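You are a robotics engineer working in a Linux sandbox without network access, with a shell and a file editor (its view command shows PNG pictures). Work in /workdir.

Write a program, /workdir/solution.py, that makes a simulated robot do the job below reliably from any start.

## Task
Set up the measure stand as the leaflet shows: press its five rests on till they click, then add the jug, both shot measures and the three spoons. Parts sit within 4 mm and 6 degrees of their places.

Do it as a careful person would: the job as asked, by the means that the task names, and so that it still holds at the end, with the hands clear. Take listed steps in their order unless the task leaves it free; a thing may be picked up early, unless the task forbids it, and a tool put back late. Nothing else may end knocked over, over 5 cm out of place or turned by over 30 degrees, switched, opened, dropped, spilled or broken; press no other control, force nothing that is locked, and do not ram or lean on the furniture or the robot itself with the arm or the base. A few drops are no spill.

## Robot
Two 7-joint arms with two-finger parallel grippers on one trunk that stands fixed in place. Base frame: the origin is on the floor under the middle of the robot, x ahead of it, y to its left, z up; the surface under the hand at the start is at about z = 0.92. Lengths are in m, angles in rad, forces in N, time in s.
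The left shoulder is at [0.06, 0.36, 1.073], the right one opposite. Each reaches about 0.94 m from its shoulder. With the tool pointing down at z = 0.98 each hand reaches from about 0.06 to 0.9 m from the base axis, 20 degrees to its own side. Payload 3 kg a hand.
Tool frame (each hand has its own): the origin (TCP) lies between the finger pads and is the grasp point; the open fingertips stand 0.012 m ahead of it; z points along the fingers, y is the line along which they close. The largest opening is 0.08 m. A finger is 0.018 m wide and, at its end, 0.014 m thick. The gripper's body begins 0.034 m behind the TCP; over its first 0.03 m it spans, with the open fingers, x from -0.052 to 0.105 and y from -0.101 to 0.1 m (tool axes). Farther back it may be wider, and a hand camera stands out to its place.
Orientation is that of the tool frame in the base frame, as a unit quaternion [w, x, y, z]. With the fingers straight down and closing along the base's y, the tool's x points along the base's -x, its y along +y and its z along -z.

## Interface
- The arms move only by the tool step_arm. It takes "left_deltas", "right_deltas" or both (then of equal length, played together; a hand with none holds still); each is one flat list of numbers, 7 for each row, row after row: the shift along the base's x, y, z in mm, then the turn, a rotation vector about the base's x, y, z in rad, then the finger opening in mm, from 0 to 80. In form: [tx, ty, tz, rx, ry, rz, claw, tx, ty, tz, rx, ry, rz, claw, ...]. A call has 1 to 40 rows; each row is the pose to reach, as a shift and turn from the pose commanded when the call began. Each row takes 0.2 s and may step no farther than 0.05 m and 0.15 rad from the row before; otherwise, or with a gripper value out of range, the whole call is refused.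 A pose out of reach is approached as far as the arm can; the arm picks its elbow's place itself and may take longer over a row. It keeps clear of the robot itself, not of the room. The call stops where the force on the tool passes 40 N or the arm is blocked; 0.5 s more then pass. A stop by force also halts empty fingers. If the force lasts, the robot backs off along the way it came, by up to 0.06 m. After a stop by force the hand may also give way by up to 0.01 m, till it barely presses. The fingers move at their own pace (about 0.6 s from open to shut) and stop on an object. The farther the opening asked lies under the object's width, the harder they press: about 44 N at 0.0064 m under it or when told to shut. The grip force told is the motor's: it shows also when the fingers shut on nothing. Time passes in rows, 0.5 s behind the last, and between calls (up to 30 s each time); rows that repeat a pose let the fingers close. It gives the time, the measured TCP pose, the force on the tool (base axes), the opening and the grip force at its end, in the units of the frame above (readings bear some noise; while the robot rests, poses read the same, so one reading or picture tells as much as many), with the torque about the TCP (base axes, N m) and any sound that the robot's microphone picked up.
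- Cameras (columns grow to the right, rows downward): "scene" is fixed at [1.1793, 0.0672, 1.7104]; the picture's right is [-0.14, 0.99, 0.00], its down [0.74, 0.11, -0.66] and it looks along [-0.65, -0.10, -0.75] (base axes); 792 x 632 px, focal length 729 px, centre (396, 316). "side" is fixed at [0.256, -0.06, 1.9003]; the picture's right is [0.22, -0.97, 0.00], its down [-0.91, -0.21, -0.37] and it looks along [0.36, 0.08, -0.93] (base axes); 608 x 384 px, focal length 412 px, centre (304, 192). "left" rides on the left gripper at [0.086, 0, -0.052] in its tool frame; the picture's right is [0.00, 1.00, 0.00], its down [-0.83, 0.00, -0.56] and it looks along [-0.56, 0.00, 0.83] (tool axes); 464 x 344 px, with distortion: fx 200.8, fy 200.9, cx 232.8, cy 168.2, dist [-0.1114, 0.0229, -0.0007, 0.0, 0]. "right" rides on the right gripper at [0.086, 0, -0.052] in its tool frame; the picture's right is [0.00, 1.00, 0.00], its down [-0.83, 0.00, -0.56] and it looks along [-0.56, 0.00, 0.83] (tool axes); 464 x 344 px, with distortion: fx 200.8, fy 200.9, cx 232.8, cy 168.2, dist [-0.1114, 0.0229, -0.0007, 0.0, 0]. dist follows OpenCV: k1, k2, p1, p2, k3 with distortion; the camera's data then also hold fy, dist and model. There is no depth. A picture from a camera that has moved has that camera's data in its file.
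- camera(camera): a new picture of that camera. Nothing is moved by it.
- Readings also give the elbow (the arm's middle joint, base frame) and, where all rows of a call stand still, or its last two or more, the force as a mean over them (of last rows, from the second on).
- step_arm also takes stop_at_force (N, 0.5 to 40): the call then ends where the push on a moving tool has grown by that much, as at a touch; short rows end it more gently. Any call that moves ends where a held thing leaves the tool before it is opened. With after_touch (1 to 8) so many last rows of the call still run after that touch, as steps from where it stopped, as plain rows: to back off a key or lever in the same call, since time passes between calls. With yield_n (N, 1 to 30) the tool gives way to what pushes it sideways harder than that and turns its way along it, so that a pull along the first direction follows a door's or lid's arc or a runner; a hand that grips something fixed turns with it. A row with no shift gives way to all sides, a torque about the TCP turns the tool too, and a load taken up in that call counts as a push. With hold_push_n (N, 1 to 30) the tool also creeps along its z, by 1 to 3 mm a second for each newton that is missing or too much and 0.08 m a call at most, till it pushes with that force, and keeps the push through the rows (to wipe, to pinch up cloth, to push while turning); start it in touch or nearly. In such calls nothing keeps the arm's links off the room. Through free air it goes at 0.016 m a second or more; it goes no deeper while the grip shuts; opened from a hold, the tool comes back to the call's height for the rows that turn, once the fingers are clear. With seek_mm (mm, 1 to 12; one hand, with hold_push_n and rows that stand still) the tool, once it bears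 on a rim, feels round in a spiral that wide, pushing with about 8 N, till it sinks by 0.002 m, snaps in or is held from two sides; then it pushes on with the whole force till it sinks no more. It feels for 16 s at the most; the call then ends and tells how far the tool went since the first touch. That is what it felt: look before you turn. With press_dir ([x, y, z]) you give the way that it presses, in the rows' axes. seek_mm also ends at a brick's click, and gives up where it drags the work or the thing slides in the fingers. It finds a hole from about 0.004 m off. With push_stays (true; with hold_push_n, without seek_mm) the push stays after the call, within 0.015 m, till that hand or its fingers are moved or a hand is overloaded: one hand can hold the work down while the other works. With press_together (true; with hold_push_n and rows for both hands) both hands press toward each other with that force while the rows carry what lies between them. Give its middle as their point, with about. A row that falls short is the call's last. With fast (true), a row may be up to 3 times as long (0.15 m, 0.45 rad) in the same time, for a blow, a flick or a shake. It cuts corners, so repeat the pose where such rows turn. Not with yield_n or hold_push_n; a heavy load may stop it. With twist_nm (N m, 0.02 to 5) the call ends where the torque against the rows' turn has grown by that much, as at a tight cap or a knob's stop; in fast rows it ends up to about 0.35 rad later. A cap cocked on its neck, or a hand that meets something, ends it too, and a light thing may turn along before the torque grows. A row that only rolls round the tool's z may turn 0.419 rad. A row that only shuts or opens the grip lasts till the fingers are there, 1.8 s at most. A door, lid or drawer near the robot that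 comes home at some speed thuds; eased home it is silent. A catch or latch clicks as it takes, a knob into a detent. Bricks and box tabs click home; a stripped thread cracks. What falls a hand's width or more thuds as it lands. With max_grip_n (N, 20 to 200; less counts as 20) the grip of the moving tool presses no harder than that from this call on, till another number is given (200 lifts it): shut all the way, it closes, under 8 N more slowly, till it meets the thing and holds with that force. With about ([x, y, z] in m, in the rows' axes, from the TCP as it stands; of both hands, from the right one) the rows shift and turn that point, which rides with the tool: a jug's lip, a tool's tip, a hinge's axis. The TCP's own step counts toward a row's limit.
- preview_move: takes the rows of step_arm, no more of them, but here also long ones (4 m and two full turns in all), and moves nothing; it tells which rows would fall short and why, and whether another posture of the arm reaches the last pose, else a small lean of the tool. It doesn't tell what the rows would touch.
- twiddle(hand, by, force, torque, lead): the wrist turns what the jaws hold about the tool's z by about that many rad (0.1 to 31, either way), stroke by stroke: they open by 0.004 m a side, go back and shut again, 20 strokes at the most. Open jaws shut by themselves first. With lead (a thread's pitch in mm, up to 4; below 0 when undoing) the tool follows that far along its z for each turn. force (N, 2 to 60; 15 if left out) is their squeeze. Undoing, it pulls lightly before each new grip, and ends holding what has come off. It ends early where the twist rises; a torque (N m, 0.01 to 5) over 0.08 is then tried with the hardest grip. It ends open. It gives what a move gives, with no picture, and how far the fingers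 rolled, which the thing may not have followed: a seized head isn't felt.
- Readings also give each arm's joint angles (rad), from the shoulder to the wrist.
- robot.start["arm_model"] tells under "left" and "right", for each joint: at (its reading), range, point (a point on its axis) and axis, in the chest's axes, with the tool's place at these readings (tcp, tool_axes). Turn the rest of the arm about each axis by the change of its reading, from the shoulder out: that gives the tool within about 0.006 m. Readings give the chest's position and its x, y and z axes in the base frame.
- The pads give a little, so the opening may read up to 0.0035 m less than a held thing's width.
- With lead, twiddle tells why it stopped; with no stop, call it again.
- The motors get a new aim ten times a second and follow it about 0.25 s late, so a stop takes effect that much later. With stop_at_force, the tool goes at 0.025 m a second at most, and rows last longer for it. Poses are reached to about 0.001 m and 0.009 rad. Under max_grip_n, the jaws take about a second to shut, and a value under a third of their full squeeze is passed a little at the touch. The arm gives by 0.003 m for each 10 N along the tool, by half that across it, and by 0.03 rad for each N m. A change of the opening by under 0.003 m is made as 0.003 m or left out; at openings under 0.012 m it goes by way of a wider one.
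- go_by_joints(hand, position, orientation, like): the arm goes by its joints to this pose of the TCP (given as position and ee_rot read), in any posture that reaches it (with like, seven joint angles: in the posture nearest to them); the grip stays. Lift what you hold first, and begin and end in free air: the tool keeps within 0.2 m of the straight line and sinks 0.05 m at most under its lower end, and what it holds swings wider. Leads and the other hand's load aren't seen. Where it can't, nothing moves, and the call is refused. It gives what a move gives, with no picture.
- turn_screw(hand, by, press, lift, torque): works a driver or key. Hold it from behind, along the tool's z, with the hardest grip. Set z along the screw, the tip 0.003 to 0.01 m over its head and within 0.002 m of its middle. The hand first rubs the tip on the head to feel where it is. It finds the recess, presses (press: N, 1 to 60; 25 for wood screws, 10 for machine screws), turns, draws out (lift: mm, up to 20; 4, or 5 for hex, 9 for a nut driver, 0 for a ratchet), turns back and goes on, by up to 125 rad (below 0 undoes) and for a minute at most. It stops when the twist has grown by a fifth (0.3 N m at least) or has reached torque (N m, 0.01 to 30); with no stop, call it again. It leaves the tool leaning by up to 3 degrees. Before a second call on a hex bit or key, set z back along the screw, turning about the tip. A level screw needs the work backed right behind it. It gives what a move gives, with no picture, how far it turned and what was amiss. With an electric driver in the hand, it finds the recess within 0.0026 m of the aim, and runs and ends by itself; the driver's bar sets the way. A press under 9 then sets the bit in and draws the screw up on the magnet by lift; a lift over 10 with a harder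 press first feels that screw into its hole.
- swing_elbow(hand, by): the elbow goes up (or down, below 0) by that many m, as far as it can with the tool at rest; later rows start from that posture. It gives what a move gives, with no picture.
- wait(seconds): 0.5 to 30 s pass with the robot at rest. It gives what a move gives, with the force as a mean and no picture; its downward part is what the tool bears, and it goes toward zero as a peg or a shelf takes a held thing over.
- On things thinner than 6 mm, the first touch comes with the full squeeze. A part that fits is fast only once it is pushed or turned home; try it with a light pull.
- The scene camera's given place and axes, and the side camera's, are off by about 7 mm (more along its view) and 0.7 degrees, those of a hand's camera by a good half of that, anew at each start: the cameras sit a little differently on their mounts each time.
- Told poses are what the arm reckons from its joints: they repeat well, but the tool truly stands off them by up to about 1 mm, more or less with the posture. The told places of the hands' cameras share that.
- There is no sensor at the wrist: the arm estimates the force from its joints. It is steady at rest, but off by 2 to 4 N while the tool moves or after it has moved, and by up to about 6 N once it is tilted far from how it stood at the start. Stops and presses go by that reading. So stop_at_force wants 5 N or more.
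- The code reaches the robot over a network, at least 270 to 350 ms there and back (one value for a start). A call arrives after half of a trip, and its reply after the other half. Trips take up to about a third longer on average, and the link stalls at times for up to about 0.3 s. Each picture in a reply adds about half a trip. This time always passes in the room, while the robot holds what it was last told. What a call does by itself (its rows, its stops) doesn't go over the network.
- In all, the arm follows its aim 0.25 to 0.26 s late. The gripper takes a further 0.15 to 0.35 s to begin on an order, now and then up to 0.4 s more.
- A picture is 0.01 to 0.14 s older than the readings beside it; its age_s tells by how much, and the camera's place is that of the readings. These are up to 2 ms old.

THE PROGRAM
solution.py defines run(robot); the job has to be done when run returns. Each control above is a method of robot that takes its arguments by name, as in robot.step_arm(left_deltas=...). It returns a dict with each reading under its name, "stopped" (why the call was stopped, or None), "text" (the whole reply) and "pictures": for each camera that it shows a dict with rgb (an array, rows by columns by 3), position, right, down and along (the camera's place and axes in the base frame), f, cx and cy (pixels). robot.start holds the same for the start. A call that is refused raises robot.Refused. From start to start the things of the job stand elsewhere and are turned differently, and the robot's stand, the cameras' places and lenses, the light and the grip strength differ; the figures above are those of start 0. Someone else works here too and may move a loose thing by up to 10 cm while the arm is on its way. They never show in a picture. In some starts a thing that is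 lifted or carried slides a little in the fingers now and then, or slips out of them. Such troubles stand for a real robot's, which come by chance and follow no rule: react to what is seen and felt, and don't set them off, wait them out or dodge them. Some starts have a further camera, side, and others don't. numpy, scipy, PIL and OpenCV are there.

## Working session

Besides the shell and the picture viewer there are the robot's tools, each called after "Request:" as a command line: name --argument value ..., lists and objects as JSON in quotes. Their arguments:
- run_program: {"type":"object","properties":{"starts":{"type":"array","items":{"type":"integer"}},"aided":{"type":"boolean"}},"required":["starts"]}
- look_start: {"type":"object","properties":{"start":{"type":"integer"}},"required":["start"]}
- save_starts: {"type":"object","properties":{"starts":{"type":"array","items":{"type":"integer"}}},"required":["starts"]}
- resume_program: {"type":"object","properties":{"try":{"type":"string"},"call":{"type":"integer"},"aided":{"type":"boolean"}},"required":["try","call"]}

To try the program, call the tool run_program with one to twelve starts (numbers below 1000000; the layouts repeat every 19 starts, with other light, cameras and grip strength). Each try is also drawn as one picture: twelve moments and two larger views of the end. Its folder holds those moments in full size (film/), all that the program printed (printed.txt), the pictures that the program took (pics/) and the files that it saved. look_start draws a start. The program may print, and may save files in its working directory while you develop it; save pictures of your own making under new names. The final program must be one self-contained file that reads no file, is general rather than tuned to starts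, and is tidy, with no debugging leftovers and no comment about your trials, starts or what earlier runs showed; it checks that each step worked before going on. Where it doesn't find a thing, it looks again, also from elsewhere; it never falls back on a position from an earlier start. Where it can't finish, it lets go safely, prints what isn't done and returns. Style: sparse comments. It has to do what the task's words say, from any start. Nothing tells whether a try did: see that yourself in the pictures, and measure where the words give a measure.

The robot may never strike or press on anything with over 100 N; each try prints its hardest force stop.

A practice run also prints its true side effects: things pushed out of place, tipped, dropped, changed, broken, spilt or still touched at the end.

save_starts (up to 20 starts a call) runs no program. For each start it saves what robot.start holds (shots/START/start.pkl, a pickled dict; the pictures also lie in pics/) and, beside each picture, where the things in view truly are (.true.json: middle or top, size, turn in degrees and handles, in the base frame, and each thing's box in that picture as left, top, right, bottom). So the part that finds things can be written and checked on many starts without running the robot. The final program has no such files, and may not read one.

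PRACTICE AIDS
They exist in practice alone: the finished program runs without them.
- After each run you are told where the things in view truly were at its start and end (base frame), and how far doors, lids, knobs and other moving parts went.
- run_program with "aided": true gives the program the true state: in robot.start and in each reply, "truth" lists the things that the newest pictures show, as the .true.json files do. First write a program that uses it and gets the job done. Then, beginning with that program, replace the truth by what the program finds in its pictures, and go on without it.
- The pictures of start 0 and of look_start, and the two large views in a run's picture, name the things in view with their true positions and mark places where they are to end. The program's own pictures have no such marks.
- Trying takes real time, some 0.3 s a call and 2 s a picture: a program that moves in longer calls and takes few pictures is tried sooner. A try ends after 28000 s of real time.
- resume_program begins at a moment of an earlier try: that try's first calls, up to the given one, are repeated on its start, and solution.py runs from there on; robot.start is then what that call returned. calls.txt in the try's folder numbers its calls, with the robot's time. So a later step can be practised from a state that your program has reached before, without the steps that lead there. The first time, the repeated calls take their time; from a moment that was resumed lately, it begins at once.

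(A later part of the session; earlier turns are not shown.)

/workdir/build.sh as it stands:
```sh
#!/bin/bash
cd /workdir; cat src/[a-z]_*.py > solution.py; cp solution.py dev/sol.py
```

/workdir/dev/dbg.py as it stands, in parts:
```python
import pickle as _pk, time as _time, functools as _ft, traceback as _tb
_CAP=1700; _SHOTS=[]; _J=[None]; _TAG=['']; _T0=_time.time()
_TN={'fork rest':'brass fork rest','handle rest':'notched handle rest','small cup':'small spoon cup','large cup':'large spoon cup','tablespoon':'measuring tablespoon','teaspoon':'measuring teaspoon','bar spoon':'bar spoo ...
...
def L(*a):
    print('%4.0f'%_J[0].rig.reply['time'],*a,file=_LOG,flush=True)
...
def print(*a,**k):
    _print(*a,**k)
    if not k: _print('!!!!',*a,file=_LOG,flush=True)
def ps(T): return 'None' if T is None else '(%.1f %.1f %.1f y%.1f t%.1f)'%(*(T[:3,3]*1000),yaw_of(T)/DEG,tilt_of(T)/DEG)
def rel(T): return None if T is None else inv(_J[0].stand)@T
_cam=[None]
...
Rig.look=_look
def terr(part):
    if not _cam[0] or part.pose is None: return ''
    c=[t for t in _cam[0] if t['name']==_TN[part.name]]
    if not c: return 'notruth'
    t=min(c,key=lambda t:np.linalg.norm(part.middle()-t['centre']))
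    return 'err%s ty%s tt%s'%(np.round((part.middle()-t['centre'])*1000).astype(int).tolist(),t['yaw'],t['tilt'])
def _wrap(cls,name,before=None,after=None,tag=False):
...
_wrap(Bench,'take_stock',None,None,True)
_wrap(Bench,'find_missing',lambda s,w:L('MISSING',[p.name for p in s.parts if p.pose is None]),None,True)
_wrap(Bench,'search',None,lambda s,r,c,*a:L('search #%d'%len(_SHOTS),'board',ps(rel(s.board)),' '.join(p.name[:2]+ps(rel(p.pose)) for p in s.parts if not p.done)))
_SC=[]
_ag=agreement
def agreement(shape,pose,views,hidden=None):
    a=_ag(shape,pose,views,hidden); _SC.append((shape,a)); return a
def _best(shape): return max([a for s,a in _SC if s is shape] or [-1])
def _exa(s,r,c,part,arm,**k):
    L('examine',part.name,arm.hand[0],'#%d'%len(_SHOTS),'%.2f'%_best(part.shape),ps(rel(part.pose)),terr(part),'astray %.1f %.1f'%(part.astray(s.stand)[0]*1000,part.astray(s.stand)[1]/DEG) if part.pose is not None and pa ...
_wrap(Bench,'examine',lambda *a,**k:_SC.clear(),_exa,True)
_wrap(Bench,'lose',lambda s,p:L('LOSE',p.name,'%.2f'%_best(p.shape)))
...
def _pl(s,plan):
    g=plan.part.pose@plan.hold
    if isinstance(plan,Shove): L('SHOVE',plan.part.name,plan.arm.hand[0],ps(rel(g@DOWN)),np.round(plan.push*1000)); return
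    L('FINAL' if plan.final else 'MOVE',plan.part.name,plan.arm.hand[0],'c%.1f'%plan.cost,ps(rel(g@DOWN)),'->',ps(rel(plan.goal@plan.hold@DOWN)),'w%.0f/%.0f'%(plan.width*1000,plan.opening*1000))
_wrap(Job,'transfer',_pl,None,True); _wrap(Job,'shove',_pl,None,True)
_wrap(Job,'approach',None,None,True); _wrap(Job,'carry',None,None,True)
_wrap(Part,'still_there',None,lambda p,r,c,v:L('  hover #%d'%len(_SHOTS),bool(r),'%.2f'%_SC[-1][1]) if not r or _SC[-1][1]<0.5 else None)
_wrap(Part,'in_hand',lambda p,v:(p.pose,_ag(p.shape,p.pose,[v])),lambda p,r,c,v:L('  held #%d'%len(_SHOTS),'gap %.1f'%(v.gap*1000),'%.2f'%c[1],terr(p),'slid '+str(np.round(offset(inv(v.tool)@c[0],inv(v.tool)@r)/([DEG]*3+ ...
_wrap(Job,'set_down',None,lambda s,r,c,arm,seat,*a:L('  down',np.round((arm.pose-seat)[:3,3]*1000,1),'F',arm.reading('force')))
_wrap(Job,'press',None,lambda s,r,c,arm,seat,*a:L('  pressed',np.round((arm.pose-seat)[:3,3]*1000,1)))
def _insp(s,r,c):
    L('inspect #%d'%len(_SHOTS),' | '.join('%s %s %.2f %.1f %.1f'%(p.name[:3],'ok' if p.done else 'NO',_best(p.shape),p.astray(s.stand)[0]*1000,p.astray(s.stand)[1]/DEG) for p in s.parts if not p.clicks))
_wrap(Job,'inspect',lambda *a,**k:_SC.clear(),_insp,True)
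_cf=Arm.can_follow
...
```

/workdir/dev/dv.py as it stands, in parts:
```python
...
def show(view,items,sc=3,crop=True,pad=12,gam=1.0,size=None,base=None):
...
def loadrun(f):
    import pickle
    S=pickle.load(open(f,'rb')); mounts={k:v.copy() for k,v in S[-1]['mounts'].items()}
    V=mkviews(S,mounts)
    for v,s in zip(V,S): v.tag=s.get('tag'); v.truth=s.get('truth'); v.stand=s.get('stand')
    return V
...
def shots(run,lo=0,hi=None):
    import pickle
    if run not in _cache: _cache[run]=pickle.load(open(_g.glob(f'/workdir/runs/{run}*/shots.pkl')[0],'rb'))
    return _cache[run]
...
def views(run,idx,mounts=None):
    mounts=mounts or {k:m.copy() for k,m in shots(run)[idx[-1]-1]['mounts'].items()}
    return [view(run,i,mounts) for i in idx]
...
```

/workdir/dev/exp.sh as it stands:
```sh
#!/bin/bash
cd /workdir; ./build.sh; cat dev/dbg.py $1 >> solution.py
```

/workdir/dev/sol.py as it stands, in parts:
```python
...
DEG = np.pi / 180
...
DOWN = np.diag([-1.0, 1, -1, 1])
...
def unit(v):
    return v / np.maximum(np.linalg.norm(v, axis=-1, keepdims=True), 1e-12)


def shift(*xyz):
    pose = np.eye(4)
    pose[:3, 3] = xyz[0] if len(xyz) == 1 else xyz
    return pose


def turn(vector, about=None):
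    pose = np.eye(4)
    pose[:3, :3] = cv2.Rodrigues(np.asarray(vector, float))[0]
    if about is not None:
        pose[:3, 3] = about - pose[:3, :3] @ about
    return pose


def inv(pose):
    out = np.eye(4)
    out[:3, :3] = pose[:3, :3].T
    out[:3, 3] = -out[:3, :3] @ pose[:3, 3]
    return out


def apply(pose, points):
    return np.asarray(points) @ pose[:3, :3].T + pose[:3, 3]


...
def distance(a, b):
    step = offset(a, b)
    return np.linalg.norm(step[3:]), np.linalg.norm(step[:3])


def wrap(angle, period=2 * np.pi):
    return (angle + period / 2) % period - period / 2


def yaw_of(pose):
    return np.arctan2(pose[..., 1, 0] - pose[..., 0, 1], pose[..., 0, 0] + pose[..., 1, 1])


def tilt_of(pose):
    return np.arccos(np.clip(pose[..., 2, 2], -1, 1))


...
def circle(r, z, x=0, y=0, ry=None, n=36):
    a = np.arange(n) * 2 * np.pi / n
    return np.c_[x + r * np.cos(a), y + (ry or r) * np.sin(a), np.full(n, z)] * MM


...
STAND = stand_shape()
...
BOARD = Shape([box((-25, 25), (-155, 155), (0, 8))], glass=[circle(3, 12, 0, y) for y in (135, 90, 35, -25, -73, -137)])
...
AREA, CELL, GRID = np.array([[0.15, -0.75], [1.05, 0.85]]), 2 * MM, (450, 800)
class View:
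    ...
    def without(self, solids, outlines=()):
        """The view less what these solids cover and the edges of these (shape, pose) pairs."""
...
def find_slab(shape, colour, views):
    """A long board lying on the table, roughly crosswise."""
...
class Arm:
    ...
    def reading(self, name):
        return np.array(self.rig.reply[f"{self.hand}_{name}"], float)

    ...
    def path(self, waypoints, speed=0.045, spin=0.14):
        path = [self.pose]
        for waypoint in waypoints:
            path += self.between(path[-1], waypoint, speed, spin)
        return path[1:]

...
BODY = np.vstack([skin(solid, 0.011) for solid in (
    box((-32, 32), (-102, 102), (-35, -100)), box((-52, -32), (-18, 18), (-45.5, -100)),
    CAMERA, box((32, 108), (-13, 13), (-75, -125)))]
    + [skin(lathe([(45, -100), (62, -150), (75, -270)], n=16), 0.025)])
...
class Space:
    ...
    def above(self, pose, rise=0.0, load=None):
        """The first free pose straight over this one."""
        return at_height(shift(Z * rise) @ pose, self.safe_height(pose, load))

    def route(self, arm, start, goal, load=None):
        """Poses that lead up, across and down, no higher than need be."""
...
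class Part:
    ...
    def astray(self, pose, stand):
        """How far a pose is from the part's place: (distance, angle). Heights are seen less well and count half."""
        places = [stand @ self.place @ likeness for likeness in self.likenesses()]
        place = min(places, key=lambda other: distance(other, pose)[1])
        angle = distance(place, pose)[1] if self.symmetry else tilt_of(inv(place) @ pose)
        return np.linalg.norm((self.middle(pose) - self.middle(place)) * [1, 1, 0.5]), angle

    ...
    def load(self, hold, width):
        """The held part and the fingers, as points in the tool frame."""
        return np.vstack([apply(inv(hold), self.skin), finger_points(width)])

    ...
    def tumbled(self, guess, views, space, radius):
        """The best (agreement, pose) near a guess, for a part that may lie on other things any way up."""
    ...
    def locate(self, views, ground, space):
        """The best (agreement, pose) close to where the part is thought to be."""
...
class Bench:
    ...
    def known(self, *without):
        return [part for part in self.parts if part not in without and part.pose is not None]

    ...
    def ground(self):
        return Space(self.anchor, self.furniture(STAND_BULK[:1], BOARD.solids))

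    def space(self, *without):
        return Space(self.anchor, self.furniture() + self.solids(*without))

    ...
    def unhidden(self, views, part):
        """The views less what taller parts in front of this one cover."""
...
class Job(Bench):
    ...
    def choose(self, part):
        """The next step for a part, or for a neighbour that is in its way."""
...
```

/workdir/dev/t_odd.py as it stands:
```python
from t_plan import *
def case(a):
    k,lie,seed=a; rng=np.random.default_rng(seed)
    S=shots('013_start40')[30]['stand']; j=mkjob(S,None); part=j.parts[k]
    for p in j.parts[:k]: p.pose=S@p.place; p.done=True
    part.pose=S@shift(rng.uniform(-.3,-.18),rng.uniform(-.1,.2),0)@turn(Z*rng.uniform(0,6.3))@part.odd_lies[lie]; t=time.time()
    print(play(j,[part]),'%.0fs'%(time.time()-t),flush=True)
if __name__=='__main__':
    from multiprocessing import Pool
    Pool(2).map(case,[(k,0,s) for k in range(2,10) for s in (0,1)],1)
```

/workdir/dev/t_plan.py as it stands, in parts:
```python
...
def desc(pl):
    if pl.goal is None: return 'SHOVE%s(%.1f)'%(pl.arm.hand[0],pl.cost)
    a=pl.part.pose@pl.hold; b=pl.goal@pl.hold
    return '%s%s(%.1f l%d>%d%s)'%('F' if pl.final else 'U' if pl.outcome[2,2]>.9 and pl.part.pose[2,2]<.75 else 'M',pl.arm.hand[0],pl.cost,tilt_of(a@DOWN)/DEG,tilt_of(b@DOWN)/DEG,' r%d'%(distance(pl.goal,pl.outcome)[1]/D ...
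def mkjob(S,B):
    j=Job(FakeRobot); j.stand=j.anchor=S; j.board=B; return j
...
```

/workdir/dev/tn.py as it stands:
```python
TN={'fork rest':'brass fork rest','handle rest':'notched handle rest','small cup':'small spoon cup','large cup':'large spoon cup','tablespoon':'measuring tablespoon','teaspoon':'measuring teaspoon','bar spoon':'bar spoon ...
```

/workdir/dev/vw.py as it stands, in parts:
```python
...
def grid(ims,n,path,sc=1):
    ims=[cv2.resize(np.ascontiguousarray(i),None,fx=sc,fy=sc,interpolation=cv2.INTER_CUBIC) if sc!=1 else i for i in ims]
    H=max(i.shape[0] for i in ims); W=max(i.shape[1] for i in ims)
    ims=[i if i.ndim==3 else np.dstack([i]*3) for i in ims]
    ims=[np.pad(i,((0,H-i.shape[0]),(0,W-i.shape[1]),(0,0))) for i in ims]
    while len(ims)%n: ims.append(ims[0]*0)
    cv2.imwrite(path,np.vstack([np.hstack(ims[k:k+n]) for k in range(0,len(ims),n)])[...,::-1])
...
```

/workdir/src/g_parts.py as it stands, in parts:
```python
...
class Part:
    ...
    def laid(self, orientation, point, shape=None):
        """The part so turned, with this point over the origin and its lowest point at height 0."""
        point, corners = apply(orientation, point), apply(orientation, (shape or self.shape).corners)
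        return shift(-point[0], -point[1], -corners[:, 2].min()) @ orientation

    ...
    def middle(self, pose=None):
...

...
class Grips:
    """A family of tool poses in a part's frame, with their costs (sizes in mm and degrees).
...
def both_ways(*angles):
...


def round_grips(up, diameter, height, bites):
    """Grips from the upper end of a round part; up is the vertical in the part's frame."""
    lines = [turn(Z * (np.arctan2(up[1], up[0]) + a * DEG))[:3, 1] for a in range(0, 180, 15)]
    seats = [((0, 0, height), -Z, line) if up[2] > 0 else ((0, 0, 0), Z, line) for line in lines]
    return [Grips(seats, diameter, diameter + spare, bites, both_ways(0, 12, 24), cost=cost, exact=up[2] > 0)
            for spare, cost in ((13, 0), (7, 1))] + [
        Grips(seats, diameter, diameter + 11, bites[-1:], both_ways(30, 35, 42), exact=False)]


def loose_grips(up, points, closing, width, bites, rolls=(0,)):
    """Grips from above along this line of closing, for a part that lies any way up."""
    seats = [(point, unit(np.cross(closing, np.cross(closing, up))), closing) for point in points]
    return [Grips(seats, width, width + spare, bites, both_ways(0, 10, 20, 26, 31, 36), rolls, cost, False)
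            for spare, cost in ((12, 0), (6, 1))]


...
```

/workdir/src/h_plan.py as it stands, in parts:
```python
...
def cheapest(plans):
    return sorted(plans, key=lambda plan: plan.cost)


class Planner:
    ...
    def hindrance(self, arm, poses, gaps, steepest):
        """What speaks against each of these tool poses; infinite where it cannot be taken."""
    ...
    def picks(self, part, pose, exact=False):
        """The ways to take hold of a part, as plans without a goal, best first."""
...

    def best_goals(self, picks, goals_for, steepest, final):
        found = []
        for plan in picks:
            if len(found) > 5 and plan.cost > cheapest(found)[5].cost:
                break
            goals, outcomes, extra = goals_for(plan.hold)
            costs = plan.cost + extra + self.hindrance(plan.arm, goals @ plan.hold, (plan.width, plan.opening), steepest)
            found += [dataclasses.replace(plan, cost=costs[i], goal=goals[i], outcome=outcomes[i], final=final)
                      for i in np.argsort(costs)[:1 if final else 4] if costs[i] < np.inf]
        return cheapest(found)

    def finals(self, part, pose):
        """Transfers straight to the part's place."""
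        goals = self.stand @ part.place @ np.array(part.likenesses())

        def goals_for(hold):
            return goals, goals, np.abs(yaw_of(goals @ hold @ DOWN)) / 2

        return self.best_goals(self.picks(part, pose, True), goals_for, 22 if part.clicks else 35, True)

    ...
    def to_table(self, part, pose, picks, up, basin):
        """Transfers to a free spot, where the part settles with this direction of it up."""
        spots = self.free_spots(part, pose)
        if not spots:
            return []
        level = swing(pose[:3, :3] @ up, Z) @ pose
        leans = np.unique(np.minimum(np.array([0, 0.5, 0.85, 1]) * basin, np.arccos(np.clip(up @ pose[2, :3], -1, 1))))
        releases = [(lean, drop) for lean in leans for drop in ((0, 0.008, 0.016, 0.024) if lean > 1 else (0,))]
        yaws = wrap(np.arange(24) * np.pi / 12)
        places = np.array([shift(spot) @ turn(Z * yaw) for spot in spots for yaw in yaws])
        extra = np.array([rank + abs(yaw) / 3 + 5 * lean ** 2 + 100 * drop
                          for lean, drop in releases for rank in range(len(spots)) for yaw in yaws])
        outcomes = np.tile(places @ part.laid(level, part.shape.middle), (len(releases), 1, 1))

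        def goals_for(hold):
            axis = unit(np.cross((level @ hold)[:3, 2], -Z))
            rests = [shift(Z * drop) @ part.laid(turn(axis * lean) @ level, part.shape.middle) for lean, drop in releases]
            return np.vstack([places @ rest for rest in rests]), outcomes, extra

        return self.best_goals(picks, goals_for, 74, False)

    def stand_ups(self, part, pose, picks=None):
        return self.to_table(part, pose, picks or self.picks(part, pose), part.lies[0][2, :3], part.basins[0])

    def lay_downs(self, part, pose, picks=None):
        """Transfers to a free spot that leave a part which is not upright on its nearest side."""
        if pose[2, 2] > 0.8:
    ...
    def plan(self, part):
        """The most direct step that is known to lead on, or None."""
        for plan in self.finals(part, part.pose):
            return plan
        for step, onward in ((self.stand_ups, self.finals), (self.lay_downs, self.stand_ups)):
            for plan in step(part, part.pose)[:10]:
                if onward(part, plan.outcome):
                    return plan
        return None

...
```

```bash
cd /workdir && python3 - <<'EOF'
p='src/h_plan.py'; s=open(p).read()
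a=s.index("        yaws = wrap(np.arange(24)"); b=s.index("        return self.best_goals(picks, goals_for, 74, False)")
s=s[:a]+'''        yaws = wrap(np.arange(24) * np.pi / 12)
        places = np.array([shift(spot) @ turn(Z * yaw) for spot in spots for yaw in yaws])
        extra = np.array([rank + abs(yaw) / 3 for rank in range(len(spots)) for yaw in yaws])
        outcomes = places @ part.laid(level, part.shape.middle)

        def goals_for(hold):
            axis = unit(np.cross((level @ hold)[:3, 2], -Z))
            options = []
            for lean in leans:
                rest = part.laid(turn(axis * lean) @ level, part.shape.middle)
                tool, tilt = rest @ hold, tilt_of(rest @ hold @ DOWN)
                drop = max(0.004 - apply(tool, BODY)[:, 2].min(), 0)
                if tilt < 74 * DEG and drop < 0.001 + 0.025 * (lean > 1):
                    options.append((2 * tilt + 5 * lean ** 2 + 100 * drop, lean, drop, shift(Z * drop) @ rest))
            for _, lean, drop, rest in sorted(options, key=first)[:2]:
                yield places @ rest, outcomes, extra + 5 * lean ** 2 + 100 * drop

'''+s[b:]
s=s.replace('''        releases = [(lean, drop) for lean in leans for drop in ((0, 0.008, 0.016, 0.024) if lean > 1 else (0,))]
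''','')
s=s.replace('''            goals, outcomes, extra = goals_for(plan.hold)
            costs = plan.cost + extra + self.hindrance(plan.arm, goals @ plan.hold, (plan.width, plan.opening), steepest)
            found += [dataclasses.replace(plan, cost=costs[i], goal=goals[i], outcome=outcomes[i], final=final)
                      for i in np.argsort(costs)[:1 if final else 4] if costs[i] < np.inf]''','''            for goals, outcomes, extra in goals_for(plan.hold):
                costs = plan.cost + extra + self.hindrance(plan.arm, goals @ plan.hold, (plan.width, plan.opening), steepest)
                found += [dataclasses.replace(plan, cost=costs[i], goal=goals[i], outcome=outcomes[i], final=final)
                          for i in np.argsort(costs)[:1 if final else 4] if costs[i] < np.inf]''')
s=s.replace("            return goals, goals, np.abs(yaw_of(goals @ hold @ DOWN)) / 2","            yield goals, goals, np.abs(yaw_of(goals @ hold @ DOWN)) / 2")
s=s.replace("return self.best_goals(picks, goals_for, 74, False)","return self.best_goals(picks, goals_for, 75, False)")
open(p,'w').write(s)
p='src/g_parts.py'; s=open(p).read()
a=s.index("    lines = [turn(Z * (np.arctan2(up[1]"); b=s.index("def loose_grips")
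s=s[:a]+'''    lines = [turn(Z * (np.arctan2(up[1], up[0]) + a * DEG))[:3, 1] for a in np.arange(0, 180, 7.5)]
    seats = [((0, 0, height), -Z, line) if up[2] > 0 else ((0, 0, 0), Z, line) for line in lines]
    return [Grips(seats[::2], diameter, diameter + spare, bites, both_ways(0, 12, 24), cost=cost, exact=up[2] > 0)
            for spare, cost in ((13, 0), (7, 1))] + [
        Grips(seats, diameter, diameter + 11, (min(bites[0], 15),), both_ways(30, 35, 42), exact=False)]


'''+s[b:]
open(p,'w').write(s)
EOF
./build.sh; cat > /tmp/t31.py <<'EOF'
import sys; sys.path.insert(0,'/workdir/dev')
n=sys.argv[1]; sys.argv=sys.argv[:1]
from t_plan import *
f=glob.glob('/workdir/runs/009_start%s/shots.pkl'%n)[0]
A=loadrun(f); S=A[0].stand; B=find_slab(BOARD,'beech',[v for v in A if v.tag=='survey'])
j=mkjob(S,B)
for g,i,name,p,a in sorted(R,key=lambda r:-r[3][1,3]):
    if g==f: [q for q in j.parts if q.name==name and q.pose is None][0].pose=p
print(ps(S))
for p in j.parts: print(p.name,ps(inv(S)@p.pose))
ims=[]
for part in j.parts[:2]:
  for k in range(7):
    t=time.time(); pl=j.choose(part); print(pl.part.name,desc(pl),ps(inv(S)@pl.outcome),np.round(pl.outcome[2,:3],2),'%.0fs'%(time.time()-t),flush=True)
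    h=j.space().heights; im=cv2.applyColorMap(np.clip(np.sqrt(h/0.12)*255,0,255).astype('uint8'),cv2.COLORMAP_VIRIDIS)[...,::-1].copy()
    for q,c in ((pl.part.middle(),(255,0,0)),(pl.part.middle(pl.outcome),(255,255,255))):
        i,jj=((q[:2]-AREA[0])/CELL).astype(int); cv2.circle(im,(int(jj),int(i)),4,c,-1)
    ims.append(im[::-1,::-1][100:,80:680]); pl.part.pose=pl.outcome
    if pl.final: part.done=True; break
grid(ims,3,'/workdir/v/a.png',0.8)
EOF
export OMP_NUM_THREADS=1; (python3 dev/t_plan.py 24 | tail -2) & python3 /tmp/t31.py 31; wait
```

```text
[687.5 -47.4 919. ] yaw 0.0 tilt 0.0
fork rest [-179.7    5.9    8.6] yaw -0.9 tilt 0.3
fork rest [-149.8 -245.5    8.7] yaw -38.3 tilt 89.3
handle rest [-187.3 -234.     8.4] yaw 88.3 tilt 0.8
small cup [-184.7 -154.1    8.5] yaw 2.7 tilt 1.3
large cup [-183.   -94.1    8.2] yaw -5.7 tilt 0.9
tablespoon [-38.1 189.6   1.8] yaw 1.5 tilt 13.2
teaspoon [-146.2  183.9    1.9] yaw 42.7 tilt 9.2
bar spoon [-105.   -29.3   10.2] yaw 0.6 tilt 1.6
single measure [ 25.1 256.7   0.5] yaw -1.1 tilt 0.9
double measure [-1.71e+02  7.17e+01  1.00e-01] yaw 1.7 tilt 0.6
jug [-2.690e+01  4.193e+02 -3.000e-01] yaw -157.4 tilt 0.2
fork rest Fl(0.7 l0>0) [-52.  90.  14.] yaw 0.0 tilt 0.0 [-0. -0.  1.] 0s
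handle rest Mr(0.2 l0>0) [-340.  -20.    0.] yaw 88.3 tilt 0.0 [ 0. -0.  1.] 3s
24  | fo Fl(1.7 l0>0) | fo SHOVEl(1.8)Ur(8.2 l26>58 r3)Fr(0.6 l0>0) | ha Ul(4.1 l4>63 r4)Fr(0.3 l0>0) | sm Fr(0.4 l1>0) | la Fr(0.5 l0>0) | ta Fl(6.1 l16>19) | te Fl(1.6 l3>6) | ba Fr(2.8 l6>7) | si Ml(7.4 l41>41 r0)Fr(0.5 l0>0) | do Fl(0.3 l0>0) | ju Fl(1.3 l6>6) 5s
fork rest SHOVEr(2.3) [-130.5 -250.7    8.7] yaw -38.3 tilt 89.3 [-0.46  0.89  0.01] 2s
fork rest Mr(3.0 l0>0 r0) [-296.3  158.6    8.4] yaw -38.3 tilt 90.0 [-0.46  0.89  0.  ] 7s
double measure Mr(0.0 l0>0) [-220.  100.    0.] yaw 1.7 tilt 0.0 [ 0. -0.  1.] 2s
fork rest Mr(4.4 l36>36) [-350.5  155.7    8.4] yaw 6.7 tilt 90.0 [-0.46  0.89  0.  ] 1s
fork rest Ur(4.5 l30>54 r4) [-340.  140.    0.] yaw 6.7 tilt 0.0 [0. 0. 1.] 0s
fork rest Fr(0.7 l0>0) [-52. -60.  14.] yaw 180.0 tilt 0.0 [0. 0. 1.] 0s
```

View /workdir/v/a.png

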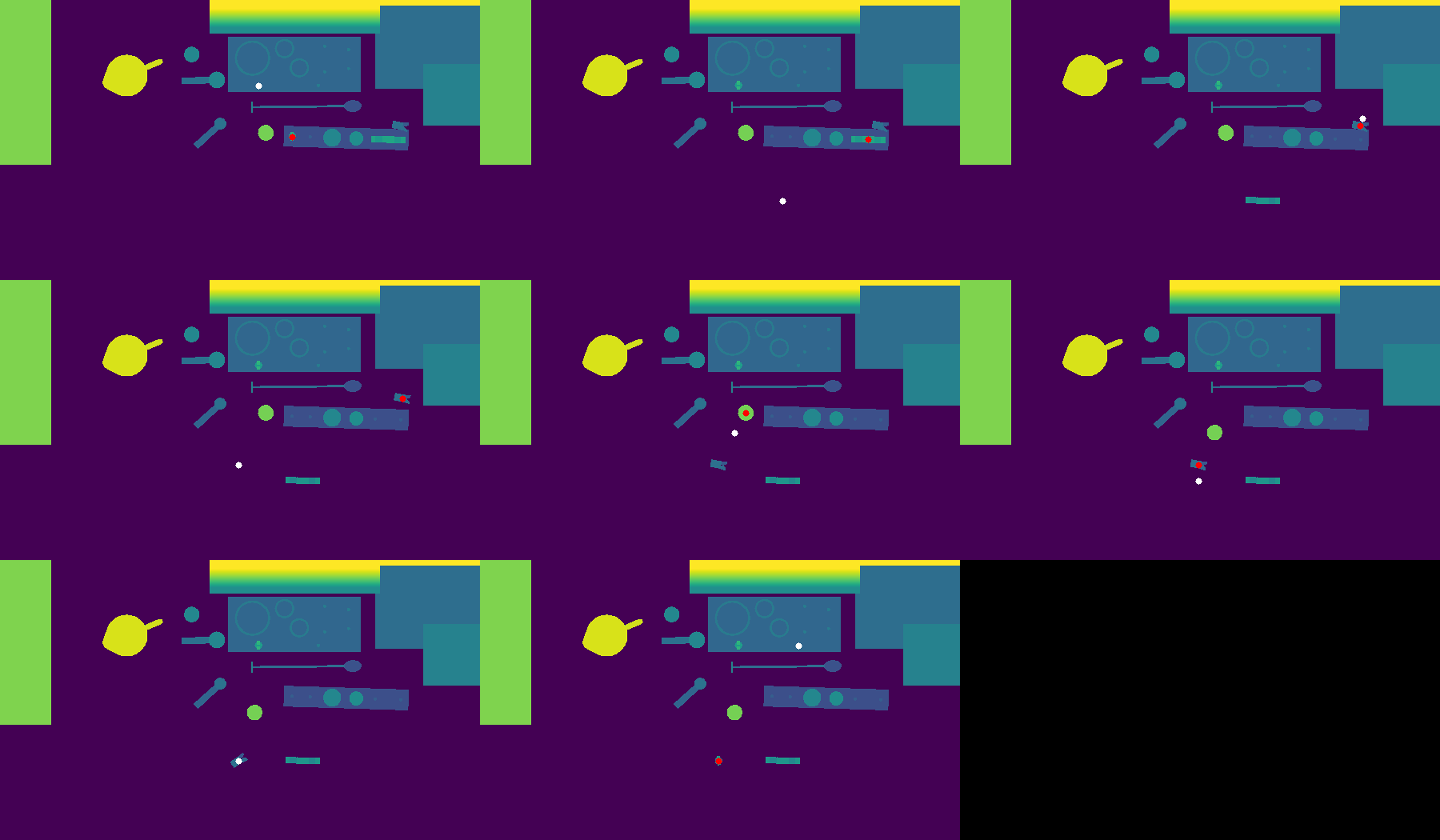

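```bash
cd /workdir && python3 - <<'EOF'
p='src/h_plan.py'; s=open(p).read()
a=s.index("    def best_goals("); b=s.index("    def finals(")
s=s[:a]+'''    def best_goals(self, picks, goals_for, steepest, final):
        """The best plan for each of the best few outcomes; on the table, one for each sixth of a turn."""
        found, wanted = {}, 1 if final else 5
        for plan in picks[:600]:
            if len(found) >= wanted and plan.cost > cheapest(found.values())[wanted - 1].cost:
                break
            for goals, outcomes, extra in goals_for(plan.hold):
                costs = plan.cost + extra + self.hindrance(plan.arm, goals @ plan.hold, (plan.width, plan.opening), steepest)
                for i in np.flatnonzero(costs < np.inf):
                    kind = 0 if final else i // 4
                    if kind not in found or costs[i] < found[kind].cost:
                        found[kind] = dataclasses.replace(plan, cost=costs[i], goal=goals[i], outcome=outcomes[i], final=final)
        return cheapest(found.values())

'''+s[b:]
s=s.replace("for plan in step(part, part.pose)[:10]:","for plan in step(part, part.pose)[:14]:")
s=s.replace("on the table, one for each sixth of a turn.","on the table, one for each spot and sixth of a turn.")
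open(p,'w').write(s)
EOF
./build.sh; export OMP_NUM_THREADS=1; time python3 dev/t_plan.py 2>&1 | tail -20 | sed -e 's/ | sm.*| ta/ | ta/; s/| te.*| si/| si/'
```

```text
33  | fo Ml(1.6 l10>7 r1)Ur(5.2 l31>55 r3)Fl(0.3 l0>0) | fo Ml(4.9 l36>35 r0)Ur(3.7 l30>54 r4)Fl(0.6 l0>0) | ha Ul(3.7 l13>57 r4)Fl(0.7 l0>0) | ta Fl(5.3 l17>17) | si Ml(4.4 l34>33 r1)Fl(0.5 l0>0) | do Fl(0.4 l0>0) | ju Fl(1.4 l6>6) 4s
23  | fo Mr(0.2 l0>0)Ul(3.7 l31>55 r4)Fl(0.7 l0>0) | fo SHOVEl(1.0)Ur(5.7 l31>55 r4)Fr(0.4 l0>0) | ha Ul(4.7 l28>57 r3)Fr(0.6 l0>0) | ta Fr(7.2 l20>23) | si Fl(1.7 l11>11) | do Fr(1.7 l11>12) | ju Fl(1.3 l6>6) 5s
19  | fo Fr(0.6 l0>0) | fo Fr(0.5 l0>0) | ha Ur(6.4 l23>63 r4)Fr(0.4 l0>0) | ta Fr(5.9 l16>19) | si Fl(3.2 l23>24) | do Fr(0.8 l0>0) | ju Fl(1.6 l6>6) 2s
20  | fo Ml(4.3 l30>29 r0)Ur(5.7 l30>55 r3)Fl(0.7 l0>0) | fo Mr(0.1 l0>0)Ul(4.5 l31>55 r3)Fr(0.6 l0>0) | ha Mr(8.1 l11>11 r22)Ur(4.2 l22>63 r4)Fl(0.7 l0>0) | ta Fl(7.5 l17>17) | si Fl(0.5 l0>0) | do Fl(0.4 l0>0) | ju Fl(1.5 l7>6) 4s
21  | fo Ml(2.0 l19>19)Ur(3.8 l30>54 r3)Fl(0.7 l0>0) | fo Fr(0.7 l0>0) | ha Ur(4.2 l27>57 r4)Fr(0.8 l0>0) | ta Ml(0.5 l0>0)Fr(5.4 l17>17) | si Fl(1.1 l0>0) | do Fl(1.7 l12>11) | ju Fl(1.2 l6>6) 4s
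24  | fo Fl(1.7 l0>0) | fo SHOVEl(1.8)Ur(8.2 l26>58 r3)Fr(0.6 l0>0) | ha Ul(4.1 l4>63 r4)Fr(0.3 l0>0) | ta Fl(6.1 l16>19) | si Ml(7.4 l41>41 r0)Fr(0.5 l0>0) | do Fl(0.3 l0>0) | ju Fl(1.3 l6>6) 4s
25  | fo Fl(0.6 l0>0) | fo Ml(2.6 l25>23 r1)Ul(4.0 l30>54 r4)Fr(0.5 l0>0) | ha Fr(1.2 l0>0) | ta Fl(7.3 l25>17) | si Fl(0.5 l0>0) | do Fl(1.2 l0>0) | ju Fl(1.4 l6>6) 3s
27  | fo Fl(1.6 l10>10) | fo Ur(4.4 l30>55 r4)Fr(0.7 l0>0) | ha Ul(4.5 l19>63 r4)Fr(1.3 l0>0) | ta Fl(7.2 l20>15) | si Fl(0.5 l1>0) | do Fl(1.2 l0>0) | ju Fl(1.1 l6>6) 2s
30  | fo SHOVEl(0.8)Ml(1.0 l10>9)Ur(3.7 l31>54 r3)Fr(0.5 l0>0) | fo SHOVEr(6.1)Ul(9.6 l30>54 r4)Fr(0.6 l0>0) | ha Fr(0.5 l0>0) | ta Fr(7.4 l19>23) | si Fl(2.5 l11>11) | do Fr(1.2 l0>0) | ju Fl(1.4 l6>6) 7s
31  | fo Fl(0.7 l0>0) | fo [ha]Mr(0.2 l0>0)SHOVEr(2.3)Mr(3.8 l0>0 r0)Ur(5.3 l30>54 r4)Fr(0.6 l0>0) | ha Fr(0.3 l0>0) | ta Fr(6.9 l15>19) | si Fl(0.7 l0>0) | do Fr(0.7 l0>0) | ju Fl(1.5 l6>6) 8s
34  | fo Fr(0.7 l0>0) | fo Fr(0.6 l0>0) | ha Mr(3.5 l24>12)Ul(4.7 l18>68 r3)Fr(0.4 l0>0) | ta Fr(5.9 l17>19) | si Fl(2.8 l0>0) | do Fr(0.4 l0>0) | ju Fl(1.6 l6>6) 3s
36  | fo [do]Mr(0.1 l0>0)SHOVEl(1.0)Ml(1.1 l0>0)Ul(5.6 l31>54 r4)Fr(0.4 l0>0) | fo Ml(1.6 l0>0)Ur(6.7 l30>55 r3)Fr(0.3 l0>0) | ha Ur(4.6 l22>63 r4)Fr(1.5 l10>10) | ta Fr(6.5 l18>17) | si Fl(0.6 l0>0) | do Fr(0.4 l0>0) | ju Fl(1.6 l6>6) 13s
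real	0m52.704s
user	1m26.721s
sys	0m1.522s
```

```bash
cd /workdir && python3 - <<'EOF'
p='dev/dbg.py'; s=open(p).read()
s=s.replace("_CAP=1700","_CAP=2100")
s=s.replace("def agreement(shape,pose,views,hidden=None):\n    a=_ag(shape,pose,views,hidden)","def agreement(shape,pose,views):\n    a=_ag(shape,pose,views)")
a=s.index("def _exa("); b=s.index("_wrap(Bench,'examine'")
s=s[:a]+'''def _ast(s,p):
    if p.pose is None: return ''
    a=p.astray(p.pose,s.stand); return 'astray %.1f %.1f'%(a[0]*1000,a[1]/DEG) if a[0]<.03 else ''
def _exa(s,r,c,part,arm,**k):
    L('examine'+'?'*bool(k),part.name,arm.hand[0],'#%d'%len(_SHOTS),'%.2f'%_best(part.shape),ps(rel(part.pose)),terr(part),_ast(s,part))
'''+s[b:]
s=s.replace("if isinstance(plan,Shove): L('SHOVE',plan.part.name,plan.arm.hand[0],ps(rel(g@DOWN)),np.round(plan.push*1000)); return","if plan.goal is None: L('SHOVE',plan.part.name,plan.arm.hand[0],ps(rel(g@DOWN)),np.round((plan.outcome-plan.part.pose)[:2,3]*1000)); return")
s=s.replace("'w%.0f/%.0f'%(plan.width*1000,plan.opening*1000))","'w%.0f/%.0f'%(plan.width*1000,plan.opening*1000),'r%.0f'%(distance(plan.goal,plan.outcome)[1]/DEG))")
s=s.replace("_wrap(Job,'carry',None,None,True)","_wrap(Job,'check_hold',None,None,True)\n_wrap(Job,'put_aside',lambda s,p:L('ASIDE' if p.arm.loaded else 'FELL',p.part.name,ps(rel(p.arm.pose@inv(p.hold)))))\n_wrap(Arm,'unwind',lambda a:L('UNWIND',a.hand,a.reading('joint angles').round(1)),lambda a,r,c:L('  ->',a.reading('joint angles').round(1)))\n_wrap(Part,'tumbled',lambda *a:_time.process_time(),lambda p,r,c,g,v,sp,rad:L('  tumbled',p.name,'#%d'%len(_SHOTS),rad,'%.2f'%r[0],ps(rel(r[1])),terr(p,r[1]),'%.0fs'%(_time.process_time()-c)))\n_wrap(Bench,'recheck',None,lambda s,r,c,p,v,*a:p.done or L('  DOUBT',p.name,'%.2f'%_SC[-1][1],a))")
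s=s.replace('''def terr(part):
    if not _cam[0] or part.pose is None: return \'\'''','''def terr(part,pose=None):
    pose=part.pose if pose is None else pose
    if not _cam[0] or pose is None: return \'\'''')
s=s.replace("np.linalg.norm(part.middle()-t['centre']))\n    return 'err%s ty%s tt%s'%(np.round((part.middle()-t['centre'])","np.linalg.norm(part.middle(pose)-t['centre']))\n    return 'err%s ty%s tt%s'%(np.round((part.middle(pose)-t['centre'])")
a=s.index("_wrap(Part,'still_there'"); b=s.index("_wrap(Job,'set_down'")
s=s[:a]+'''_wrap(Part,'seems_gone',None,lambda p,r,c,v:L('  hover #%d'%len(_SHOTS),'GONE' if r else '','%.2f'%_SC[-1][1],terr(p)) if r or _SC[-1][1]<0.3 else None)
def _held(p,r,c,v):
    a=[x[1] for x in _SC[c:]]; e=terr(p)
    if r is not None or (e[:3]=='err' and max(map(abs,eval(e[3:e.index(']')+1])))>3): L('  held #%d'%len(_SHOTS),'gap %.1f'%(v.gap*1000),'%.2f/%.2f'%(a[0],max(a[1:])),e,'SLID t%.0f '%(tilt_of(r)/DEG)+terr(p,r) if r is not None else '')
_wrap(Part,'slid',lambda p,v:len(_SC),_held)
'''+s[b:]
s=s.replace("_wrap(Job,'set_down',None,lambda s,r,c,arm,seat,*a:L('  down',np.round((arm.pose-seat)[:3,3]*1000,1),'F',arm.reading('force')))","_sd=Job.set_down\ndef _setd(arm,seat):\n    r=_sd(arm,seat)\n    if r>0.004: L('  down',np.round((arm.pose-seat)[:3,3]*1000,1))\n    return r\nJob.set_down=staticmethod(_setd)")
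s=s.replace("lambda s,r,c,arm,seat,*a:L('  pressed',np.round((arm.pose-seat)[:3,3]*1000,1)))","lambda s,r,c,pl,seat:L('  pressed',np.round((pl.arm.pose-seat)[:3,3]*1000,1),pl.arm.reading('force')[2]))")
a=s.index("def _insp("); b=s.index("_wrap(Job,'inspect'")
s=s[:a]+'''def _insp(s,r,c):
    L('inspect #%d'%len(_SHOTS),' | '.join('%s %s %.2f'%(p.name[:3],'ok' if p.done else 'NO',_best(p.shape)) for p in s.parts if not p.clicks))
'''+s[b:]
s=s.replace("_wrap(Bench,'find_missing',lambda s,w:L('MISSING',[p.name for p in s.parts if p.pose is None]),None,True)","_wrap(Bench,'find_missing',lambda s,w:L('MISSING',w.name,[p.name for p in s.parts if p.pose is None]),None,True)")
s=s.replace("' '.join(p.name[:2]+ps(rel(p.pose)) for p in s.parts if not p.done)","' '.join(p.name[:2]+'?'*(p.pose is None) for p in s.parts if not p.done)")
open(p,'w').write(s)
EOF
cat > dev/drop.py <<'EOF'

_DROPPED={}; _RNG=np.random.default_rng(int(_time.time()*1e6)%2**32); _PDROP=0.6; _CAP=2600
_carry=Job.carry; _rows=Arm.rows; _AT=[None]
def _rows2(self,poses):
    out=_rows(self,poses); r=list(out.values())[0]
    if _AT[0] is not None and self.loaded:
        n=len(r)//7; k=_AT[0]
        if k<n-1 or n>3 and k<n:
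            r+=r[-7:]*4
            for i in range(k,k+3): r[7*i+6]=min(self.gap*1000+7,80)
            _AT[0]=None; L('DROP injected')
        else: _AT[0]=max(k-n,0)
    return out
Arm.rows=_rows2
def _carry2(self,plan):
    part=plan.part
    if plan.final and part not in _DROPPED and part.name in _WHICH:
        _DROPPED[part]=1
        if _RNG.random()<_PDROP:
            arm=plan.arm; space,load=self.space(part),part.load(plan.hold,plan.width)
            way=space.route(arm,arm.pose,space.above(plan.goal@plan.hold,0.012,load),load)
            _AT[0]=int(_RNG.uniform(0.15,1)*len(arm.path(way)))
    try: _carry(self,plan)
    finally: _AT[0]=None
Job.carry=_carry2
_WHICH=set(_TN)-{'jug'}
EOF
cat > /tmp/tt.py <<'EOF'
import sys,time; sys.path.insert(0,'/workdir/dev')
from dv import *
from tn import TN
for run,nm,lo,hi in (('013_start38','tablespoon',84,139),('013_start44','single measure',116,122),('013_start45','teaspoon',87,123),('013_start47','bar spoon',125,140)):
    S=shots(run); print(run,len(S))
    for i in range(lo,min(hi,len(S))+1):
        s=S[i-1]; t=[t for t in s['truth'] if t['name']==TN[nm]]
        if t:
            d=np.linalg.norm(np.array(s['position'])-t[0]['centre'])
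            if d<0.27: print('  ',i,s['tag'],round(d,2),t[0]['centre'],t[0]['yaw'],t[0]['tilt'])
EOF
export OMP_NUM_THREADS=1; python3 /tmp/tt.py;  time python3 dev/t_odd.py 2>&1 | tail -20
```

```text
013_start38 261
   84 examine:tablespoon 0.11 [0.746, -0.184, 0.966] -86.0 161
   85 examine:tablespoon 0.14 [0.746, -0.184, 0.966] -86.0 161
   86 examine:tablespoon 0.16 [0.746, -0.184, 0.966] -86.0 161
   87 find_missing:tablespoon 0.22 [0.746, -0.184, 0.966] -86.0 161
   88 find_missing:tablespoon 0.19 [0.746, -0.184, 0.966] -86.0 161
   89 find_missing:tablespoon 0.23 [0.746, -0.184, 0.966] -86.0 161
   90 find_missing:tablespoon 0.2 [0.746, -0.184, 0.966] -86.0 161
   91 examine:tablespoon 0.15 [0.746, -0.184, 0.966] -86.0 161
   92 examine:tablespoon 0.11 [0.746, -0.184, 0.966] -86.0 161
   93 examine:tablespoon 0.14 [0.746, -0.184, 0.966] -86.0 161
   94 examine:tablespoon 0.23 [0.746, -0.184, 0.966] -86.0 161
   97 examine:tablespoon 0.12 [0.746, -0.184, 0.966] -86.0 161
   98 examine:tablespoon 0.13 [0.746, -0.184, 0.966] -86.0 161
   99 examine:tablespoon 0.16 [0.746, -0.184, 0.966] -86.0 161
   100 find_missing:tablespoon 0.22 [0.746, -0.184, 0.966] -86.0 161
   101 find_missing:tablespoon 0.22 [0.746, -0.184, 0.966] -86.0 161
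   124 examine:tablespoon 0.15 [0.746, -0.184, 0.966] -86.0 161
   125 examine:tablespoon 0.11 [0.746, -0.184, 0.966] -86.0 161
   126 examine:tablespoon 0.14 [0.746, -0.184, 0.966] -86.0 161
   127 find_missing:tablespoon 0.23 [0.746, -0.184, 0.966] -86.0 161
   128 find_missing:tablespoon 0.16 [0.746, -0.184, 0.966] -86.0 161
   129 find_missing:tablespoon 0.19 [0.746, -0.184, 0.966] -86.0 161
   131 examine:tablespoon 0.15 [0.746, -0.184, 0.966] -86.0 161
   132 examine:tablespoon 0.11 [0.746, -0.184, 0.966] -86.0 161
   133 examine:tablespoon 0.14 [0.746, -0.184, 0.966] -86.0 161
   134 examine:tablespoon 0.17 [0.746, -0.184, 0.966] -86.0 161
   135 examine:tablespoon 0.13 [0.746, -0.184, 0.966] -86.0 161
   136 examine:tablespoon 0.14 [0.746, -0.184, 0.966] -86.0 161
   137 examine:tablespoon 0.13 [0.746, -0.184, 0.966] -86.0 161
   138 examine:tablespoon 0.14 [0.746, -0.184, 0.966] -86.0 161
   139 examine:tablespoon 0.18 [0.746, -0.184, 0.966] -86.0 161
013_start44 279
   116 carry:single measure 0.1 [0.723, 0.05, 0.962] 24.0 70
   117 examine:single measure 0.15 [0.729, 0.041, 0.953] 46.0 90
   118 examine:single measure 0.15 [0.729, 0.041, 0.953] 46.0 90
   119 examine:single measure 0.19 [0.729, 0.041, 0.953] 46.0 90
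   120 find_missing:single measure 0.25 [0.729, 0.041, 0.953] 46.0 90
   121 find_missing:single measure 0.22 [0.729, 0.041, 0.953] 46.0 90
   122 find_missing:single measure 0.2 [0.729, 0.041, 0.953] 46.0 90
013_start45 287
   87 examine:teaspoon 0.15 [0.523, 0.004, 0.929] -81.0 64
   88 examine:teaspoon 0.17 [0.523, 0.004, 0.929] -81.0 64
   89 examine:teaspoon 0.2 [0.523, 0.004, 0.929] -81.0 64
   90 find_missing:teaspoon 0.26 [0.523, 0.004, 0.929] -81.0 64
   91 find_missing:teaspoon 0.24 [0.523, 0.004, 0.929] -81.0 64
   92 find_missing:teaspoon 0.25 [0.523, 0.004, 0.929] -81.0 64
   93 find_missing:teaspoon 0.26 [0.523, 0.004, 0.929] -81.0 64
   94 examine:teaspoon 0.2 [0.523, 0.004, 0.929] -81.0 64
   95 examine:teaspoon 0.26 [0.523, 0.004, 0.929] -81.0 64
   96 examine:teaspoon 0.21 [0.523, 0.004, 0.929] -81.0 64
   113 find_missing:teaspoon 0.26 [0.523, 0.004, 0.929] -81.0 64
   120 find_missing:teaspoon 0.26 [0.523, 0.004, 0.929] -81.0 64
   121 examine:teaspoon 0.15 [0.523, 0.004, 0.929] -81.0 64
   122 examine:teaspoon 0.15 [0.523, 0.004, 0.929] -81.0 64
   123 examine:teaspoon 0.19 [0.523, 0.004, 0.929] -81.0 64
013_start47 246
   125 inspect 0.15 [0.591, -0.146, 0.971] -86.0 10
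   126 inspect 0.15 [0.591, -0.146, 0.971] -86.0 10
   127 examine:bar spoon 0.22 [0.591, -0.146, 0.971] -86.0 10
   128 examine:bar spoon 0.22 [0.591, -0.146, 0.971] -86.0 10
   129 examine:bar spoon 0.27 [0.591, -0.146, 0.971] -86.0 10
   130 find_missing:bar spoon 0.21 [0.591, -0.146, 0.971] -86.0 10
   131 find_missing:bar spoon 0.2 [0.591, -0.146, 0.971] -86.0 10
   132 find_missing:bar spoon 0.21 [0.591, -0.146, 0.971] -86.0 10
   133 find_missing:bar spoon 0.22 [0.591, -0.146, 0.971] -86.0 10
   134 find_missing:bar spoon 0.26 [0.591, -0.146, 0.971] -86.0 10
 | ha Mr(6.4 l26>43 r46)Ur(4.5 l27>58 r4)Fr(0.7 l0>0) 7s
 | ha Mr(6.6 l26>43 r46)Ul(4.2 l27>58 r4)Fr(0.8 l0>0) 7s
 | sm Ml(3.6 l30>50 r10)Ul(3.4 l19>52 r17)Fr(0.3 l0>0) 4s
 | sm Ml(3.7 l30>50 r9)Ul(3.6 l19>52 r17)Fr(0.3 l0>0) 5s
 | la Mr(3.5 l23>56 r10)Ur(3.5 l19>52 r17)Fr(0.5 l0>0) 4s
 | ta Ul(12.3 l27>64 r74)Fr(9.0 l17>17) 2s
 | la Ml(3.6 l24>56 r10)Ul(3.6 l19>52 r17)Fr(0.5 l0>0) 4s
 | ta Ur(12.6 l27>66 r74)Fr(7.6 l15>19) 2s
 | te Ur(13.1 l27>68 r74)Fr(2.1 l2>11) 2s
 | ba Ur(18.7 l35>70 r74)Fl(1.6 l1>0) 0s
 | ba Ul(18.6 l35>70 r74)Fr(2.6 l1>0) 0s
 | te Ur(12.7 l27>69 r74)Fr(3.0 l2>11) 2s
 | si Ur(3.5 l20>54 r14)Fr(0.9 l0>0) 1s
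 | si Ur(3.7 l20>54 r14)Fr(0.8 l0>0) 2s
 | do Ur(3.3 l10>71 r7)Fl(1.7 l11>12) 1s
 | do Ur(3.5 l10>71 r7)Fl(1.7 l11>12) 1s
real	0m25.252s
user	0m47.007s
sys	0m0.557s
```

```bash
cd /workdir && cat > dev/t_tum.py <<'EOF'
import sys,time; sys.path.insert(0,'/workdir/dev'); sys.path.insert(0,'/workdir')
from dv import *
from tn import TN
import pickle
class FakeRobot: start=pickle.load(open('/workdir/shots/0/start.pkl','rb'))
def restore(s):
    j=Job(FakeRobot); j.stand,j.anchor,j.board=s['stand'],s['anchor'],s['board']
    for p,(pose,done) in zip(j.parts,s['parts']): p.pose,p.done=pose,done
    return j
def desc(pl):
    if pl.goal is None: return 'SHOVE%s(%.1f)'%(pl.arm.hand[0],pl.cost)
    a=pl.part.pose@pl.hold; b=pl.goal@pl.hold
    return '%s %s%s(%.1f w%d l%d>%d r%d)'%(pl.part.name,'F' if pl.final else 'M',pl.arm.hand[0],pl.cost,pl.width*1000,tilt_of(a@DOWN)/DEG,tilt_of(b@DOWN)/DEG,distance(pl.goal,pl.outcome)[1]/DEG)
def case(a):
    run,k,idx=a; V=views(run,idx); j=restore(V[0].s); part=j.parts[k]; part.fell=True
    t=[t for s in V for t in s.s['truth'] if t['name']==TN[part.name]][0]
    guess=part.pose if part.pose is not None else j.stand@part.place
    part.pose=None
    guess=shift(np.array(t['centre'])+[0.015,-0.02,0]-part.middle(guess))@guess
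    W=[v.without([],[(STAND,j.stand),*((o.shape,o.pose) for o in j.known())]) for v in V]
    t0=time.time(); sc,pose=part.tumbled(guess,W,j.space(),0.05); part.pose=pose; t1=time.time()
    sc2,pose=part.locate(j.unhidden(V,part),j.ground(),j.space(part)); part.pose=pose
    try: pl=desc(j.choose(part))
    except Trouble as e: pl=e
    print(run,part.name,'%.2f %.2f'%(sc,sc2),np.round((part.middle()-t['centre'])*1000),'tilt %.0f/%d'%(tilt_of(pose)/DEG,t['tilt']),'%.0fs %.0fs'%(t1-t0,time.time()-t1),pl,flush=True)
    return [show(v,[(part.shape,pose)],size=(440,300),pad=25) for v in V[:3]]
if __name__=='__main__':
    from multiprocessing import Pool
    C=eval(sys.argv[1])
    grid(sum(Pool(2).map(case,C,1),[]),3,'/workdir/v/a.png',1)
EOF
export OMP_NUM_THREADS=1; python3 dev/t_tum.py "[('013_start38',5,[84,85,86]),('013_start44',8,[117,118,119]),('013_start45',6,[87,88,89]),('013_start47',7,[127,128,129])]"
```

```text
013_start44 single measure 0.82 0.81 [-1.  0.  1.] tilt 93/90 9s 0s single measure Mr(5.4 w36 l9>52 r30)
013_start38 tablespoon 0.70 0.69 [-0. -0.  2.] tilt 163/161 13s 8s tablespoon Mr(0.9 w39 l17>0 r0)
013_start45 teaspoon 0.69 0.73 [0. 0. 1.] tilt 64/64 7s 4s there is no room to take hold of it
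013_start47 bar spoon 0.76 0.75 [ 0.  0. -1.] tilt 174/10 29s 3s bar spoon Ml(4.7 w3 l15>14 r0)
```

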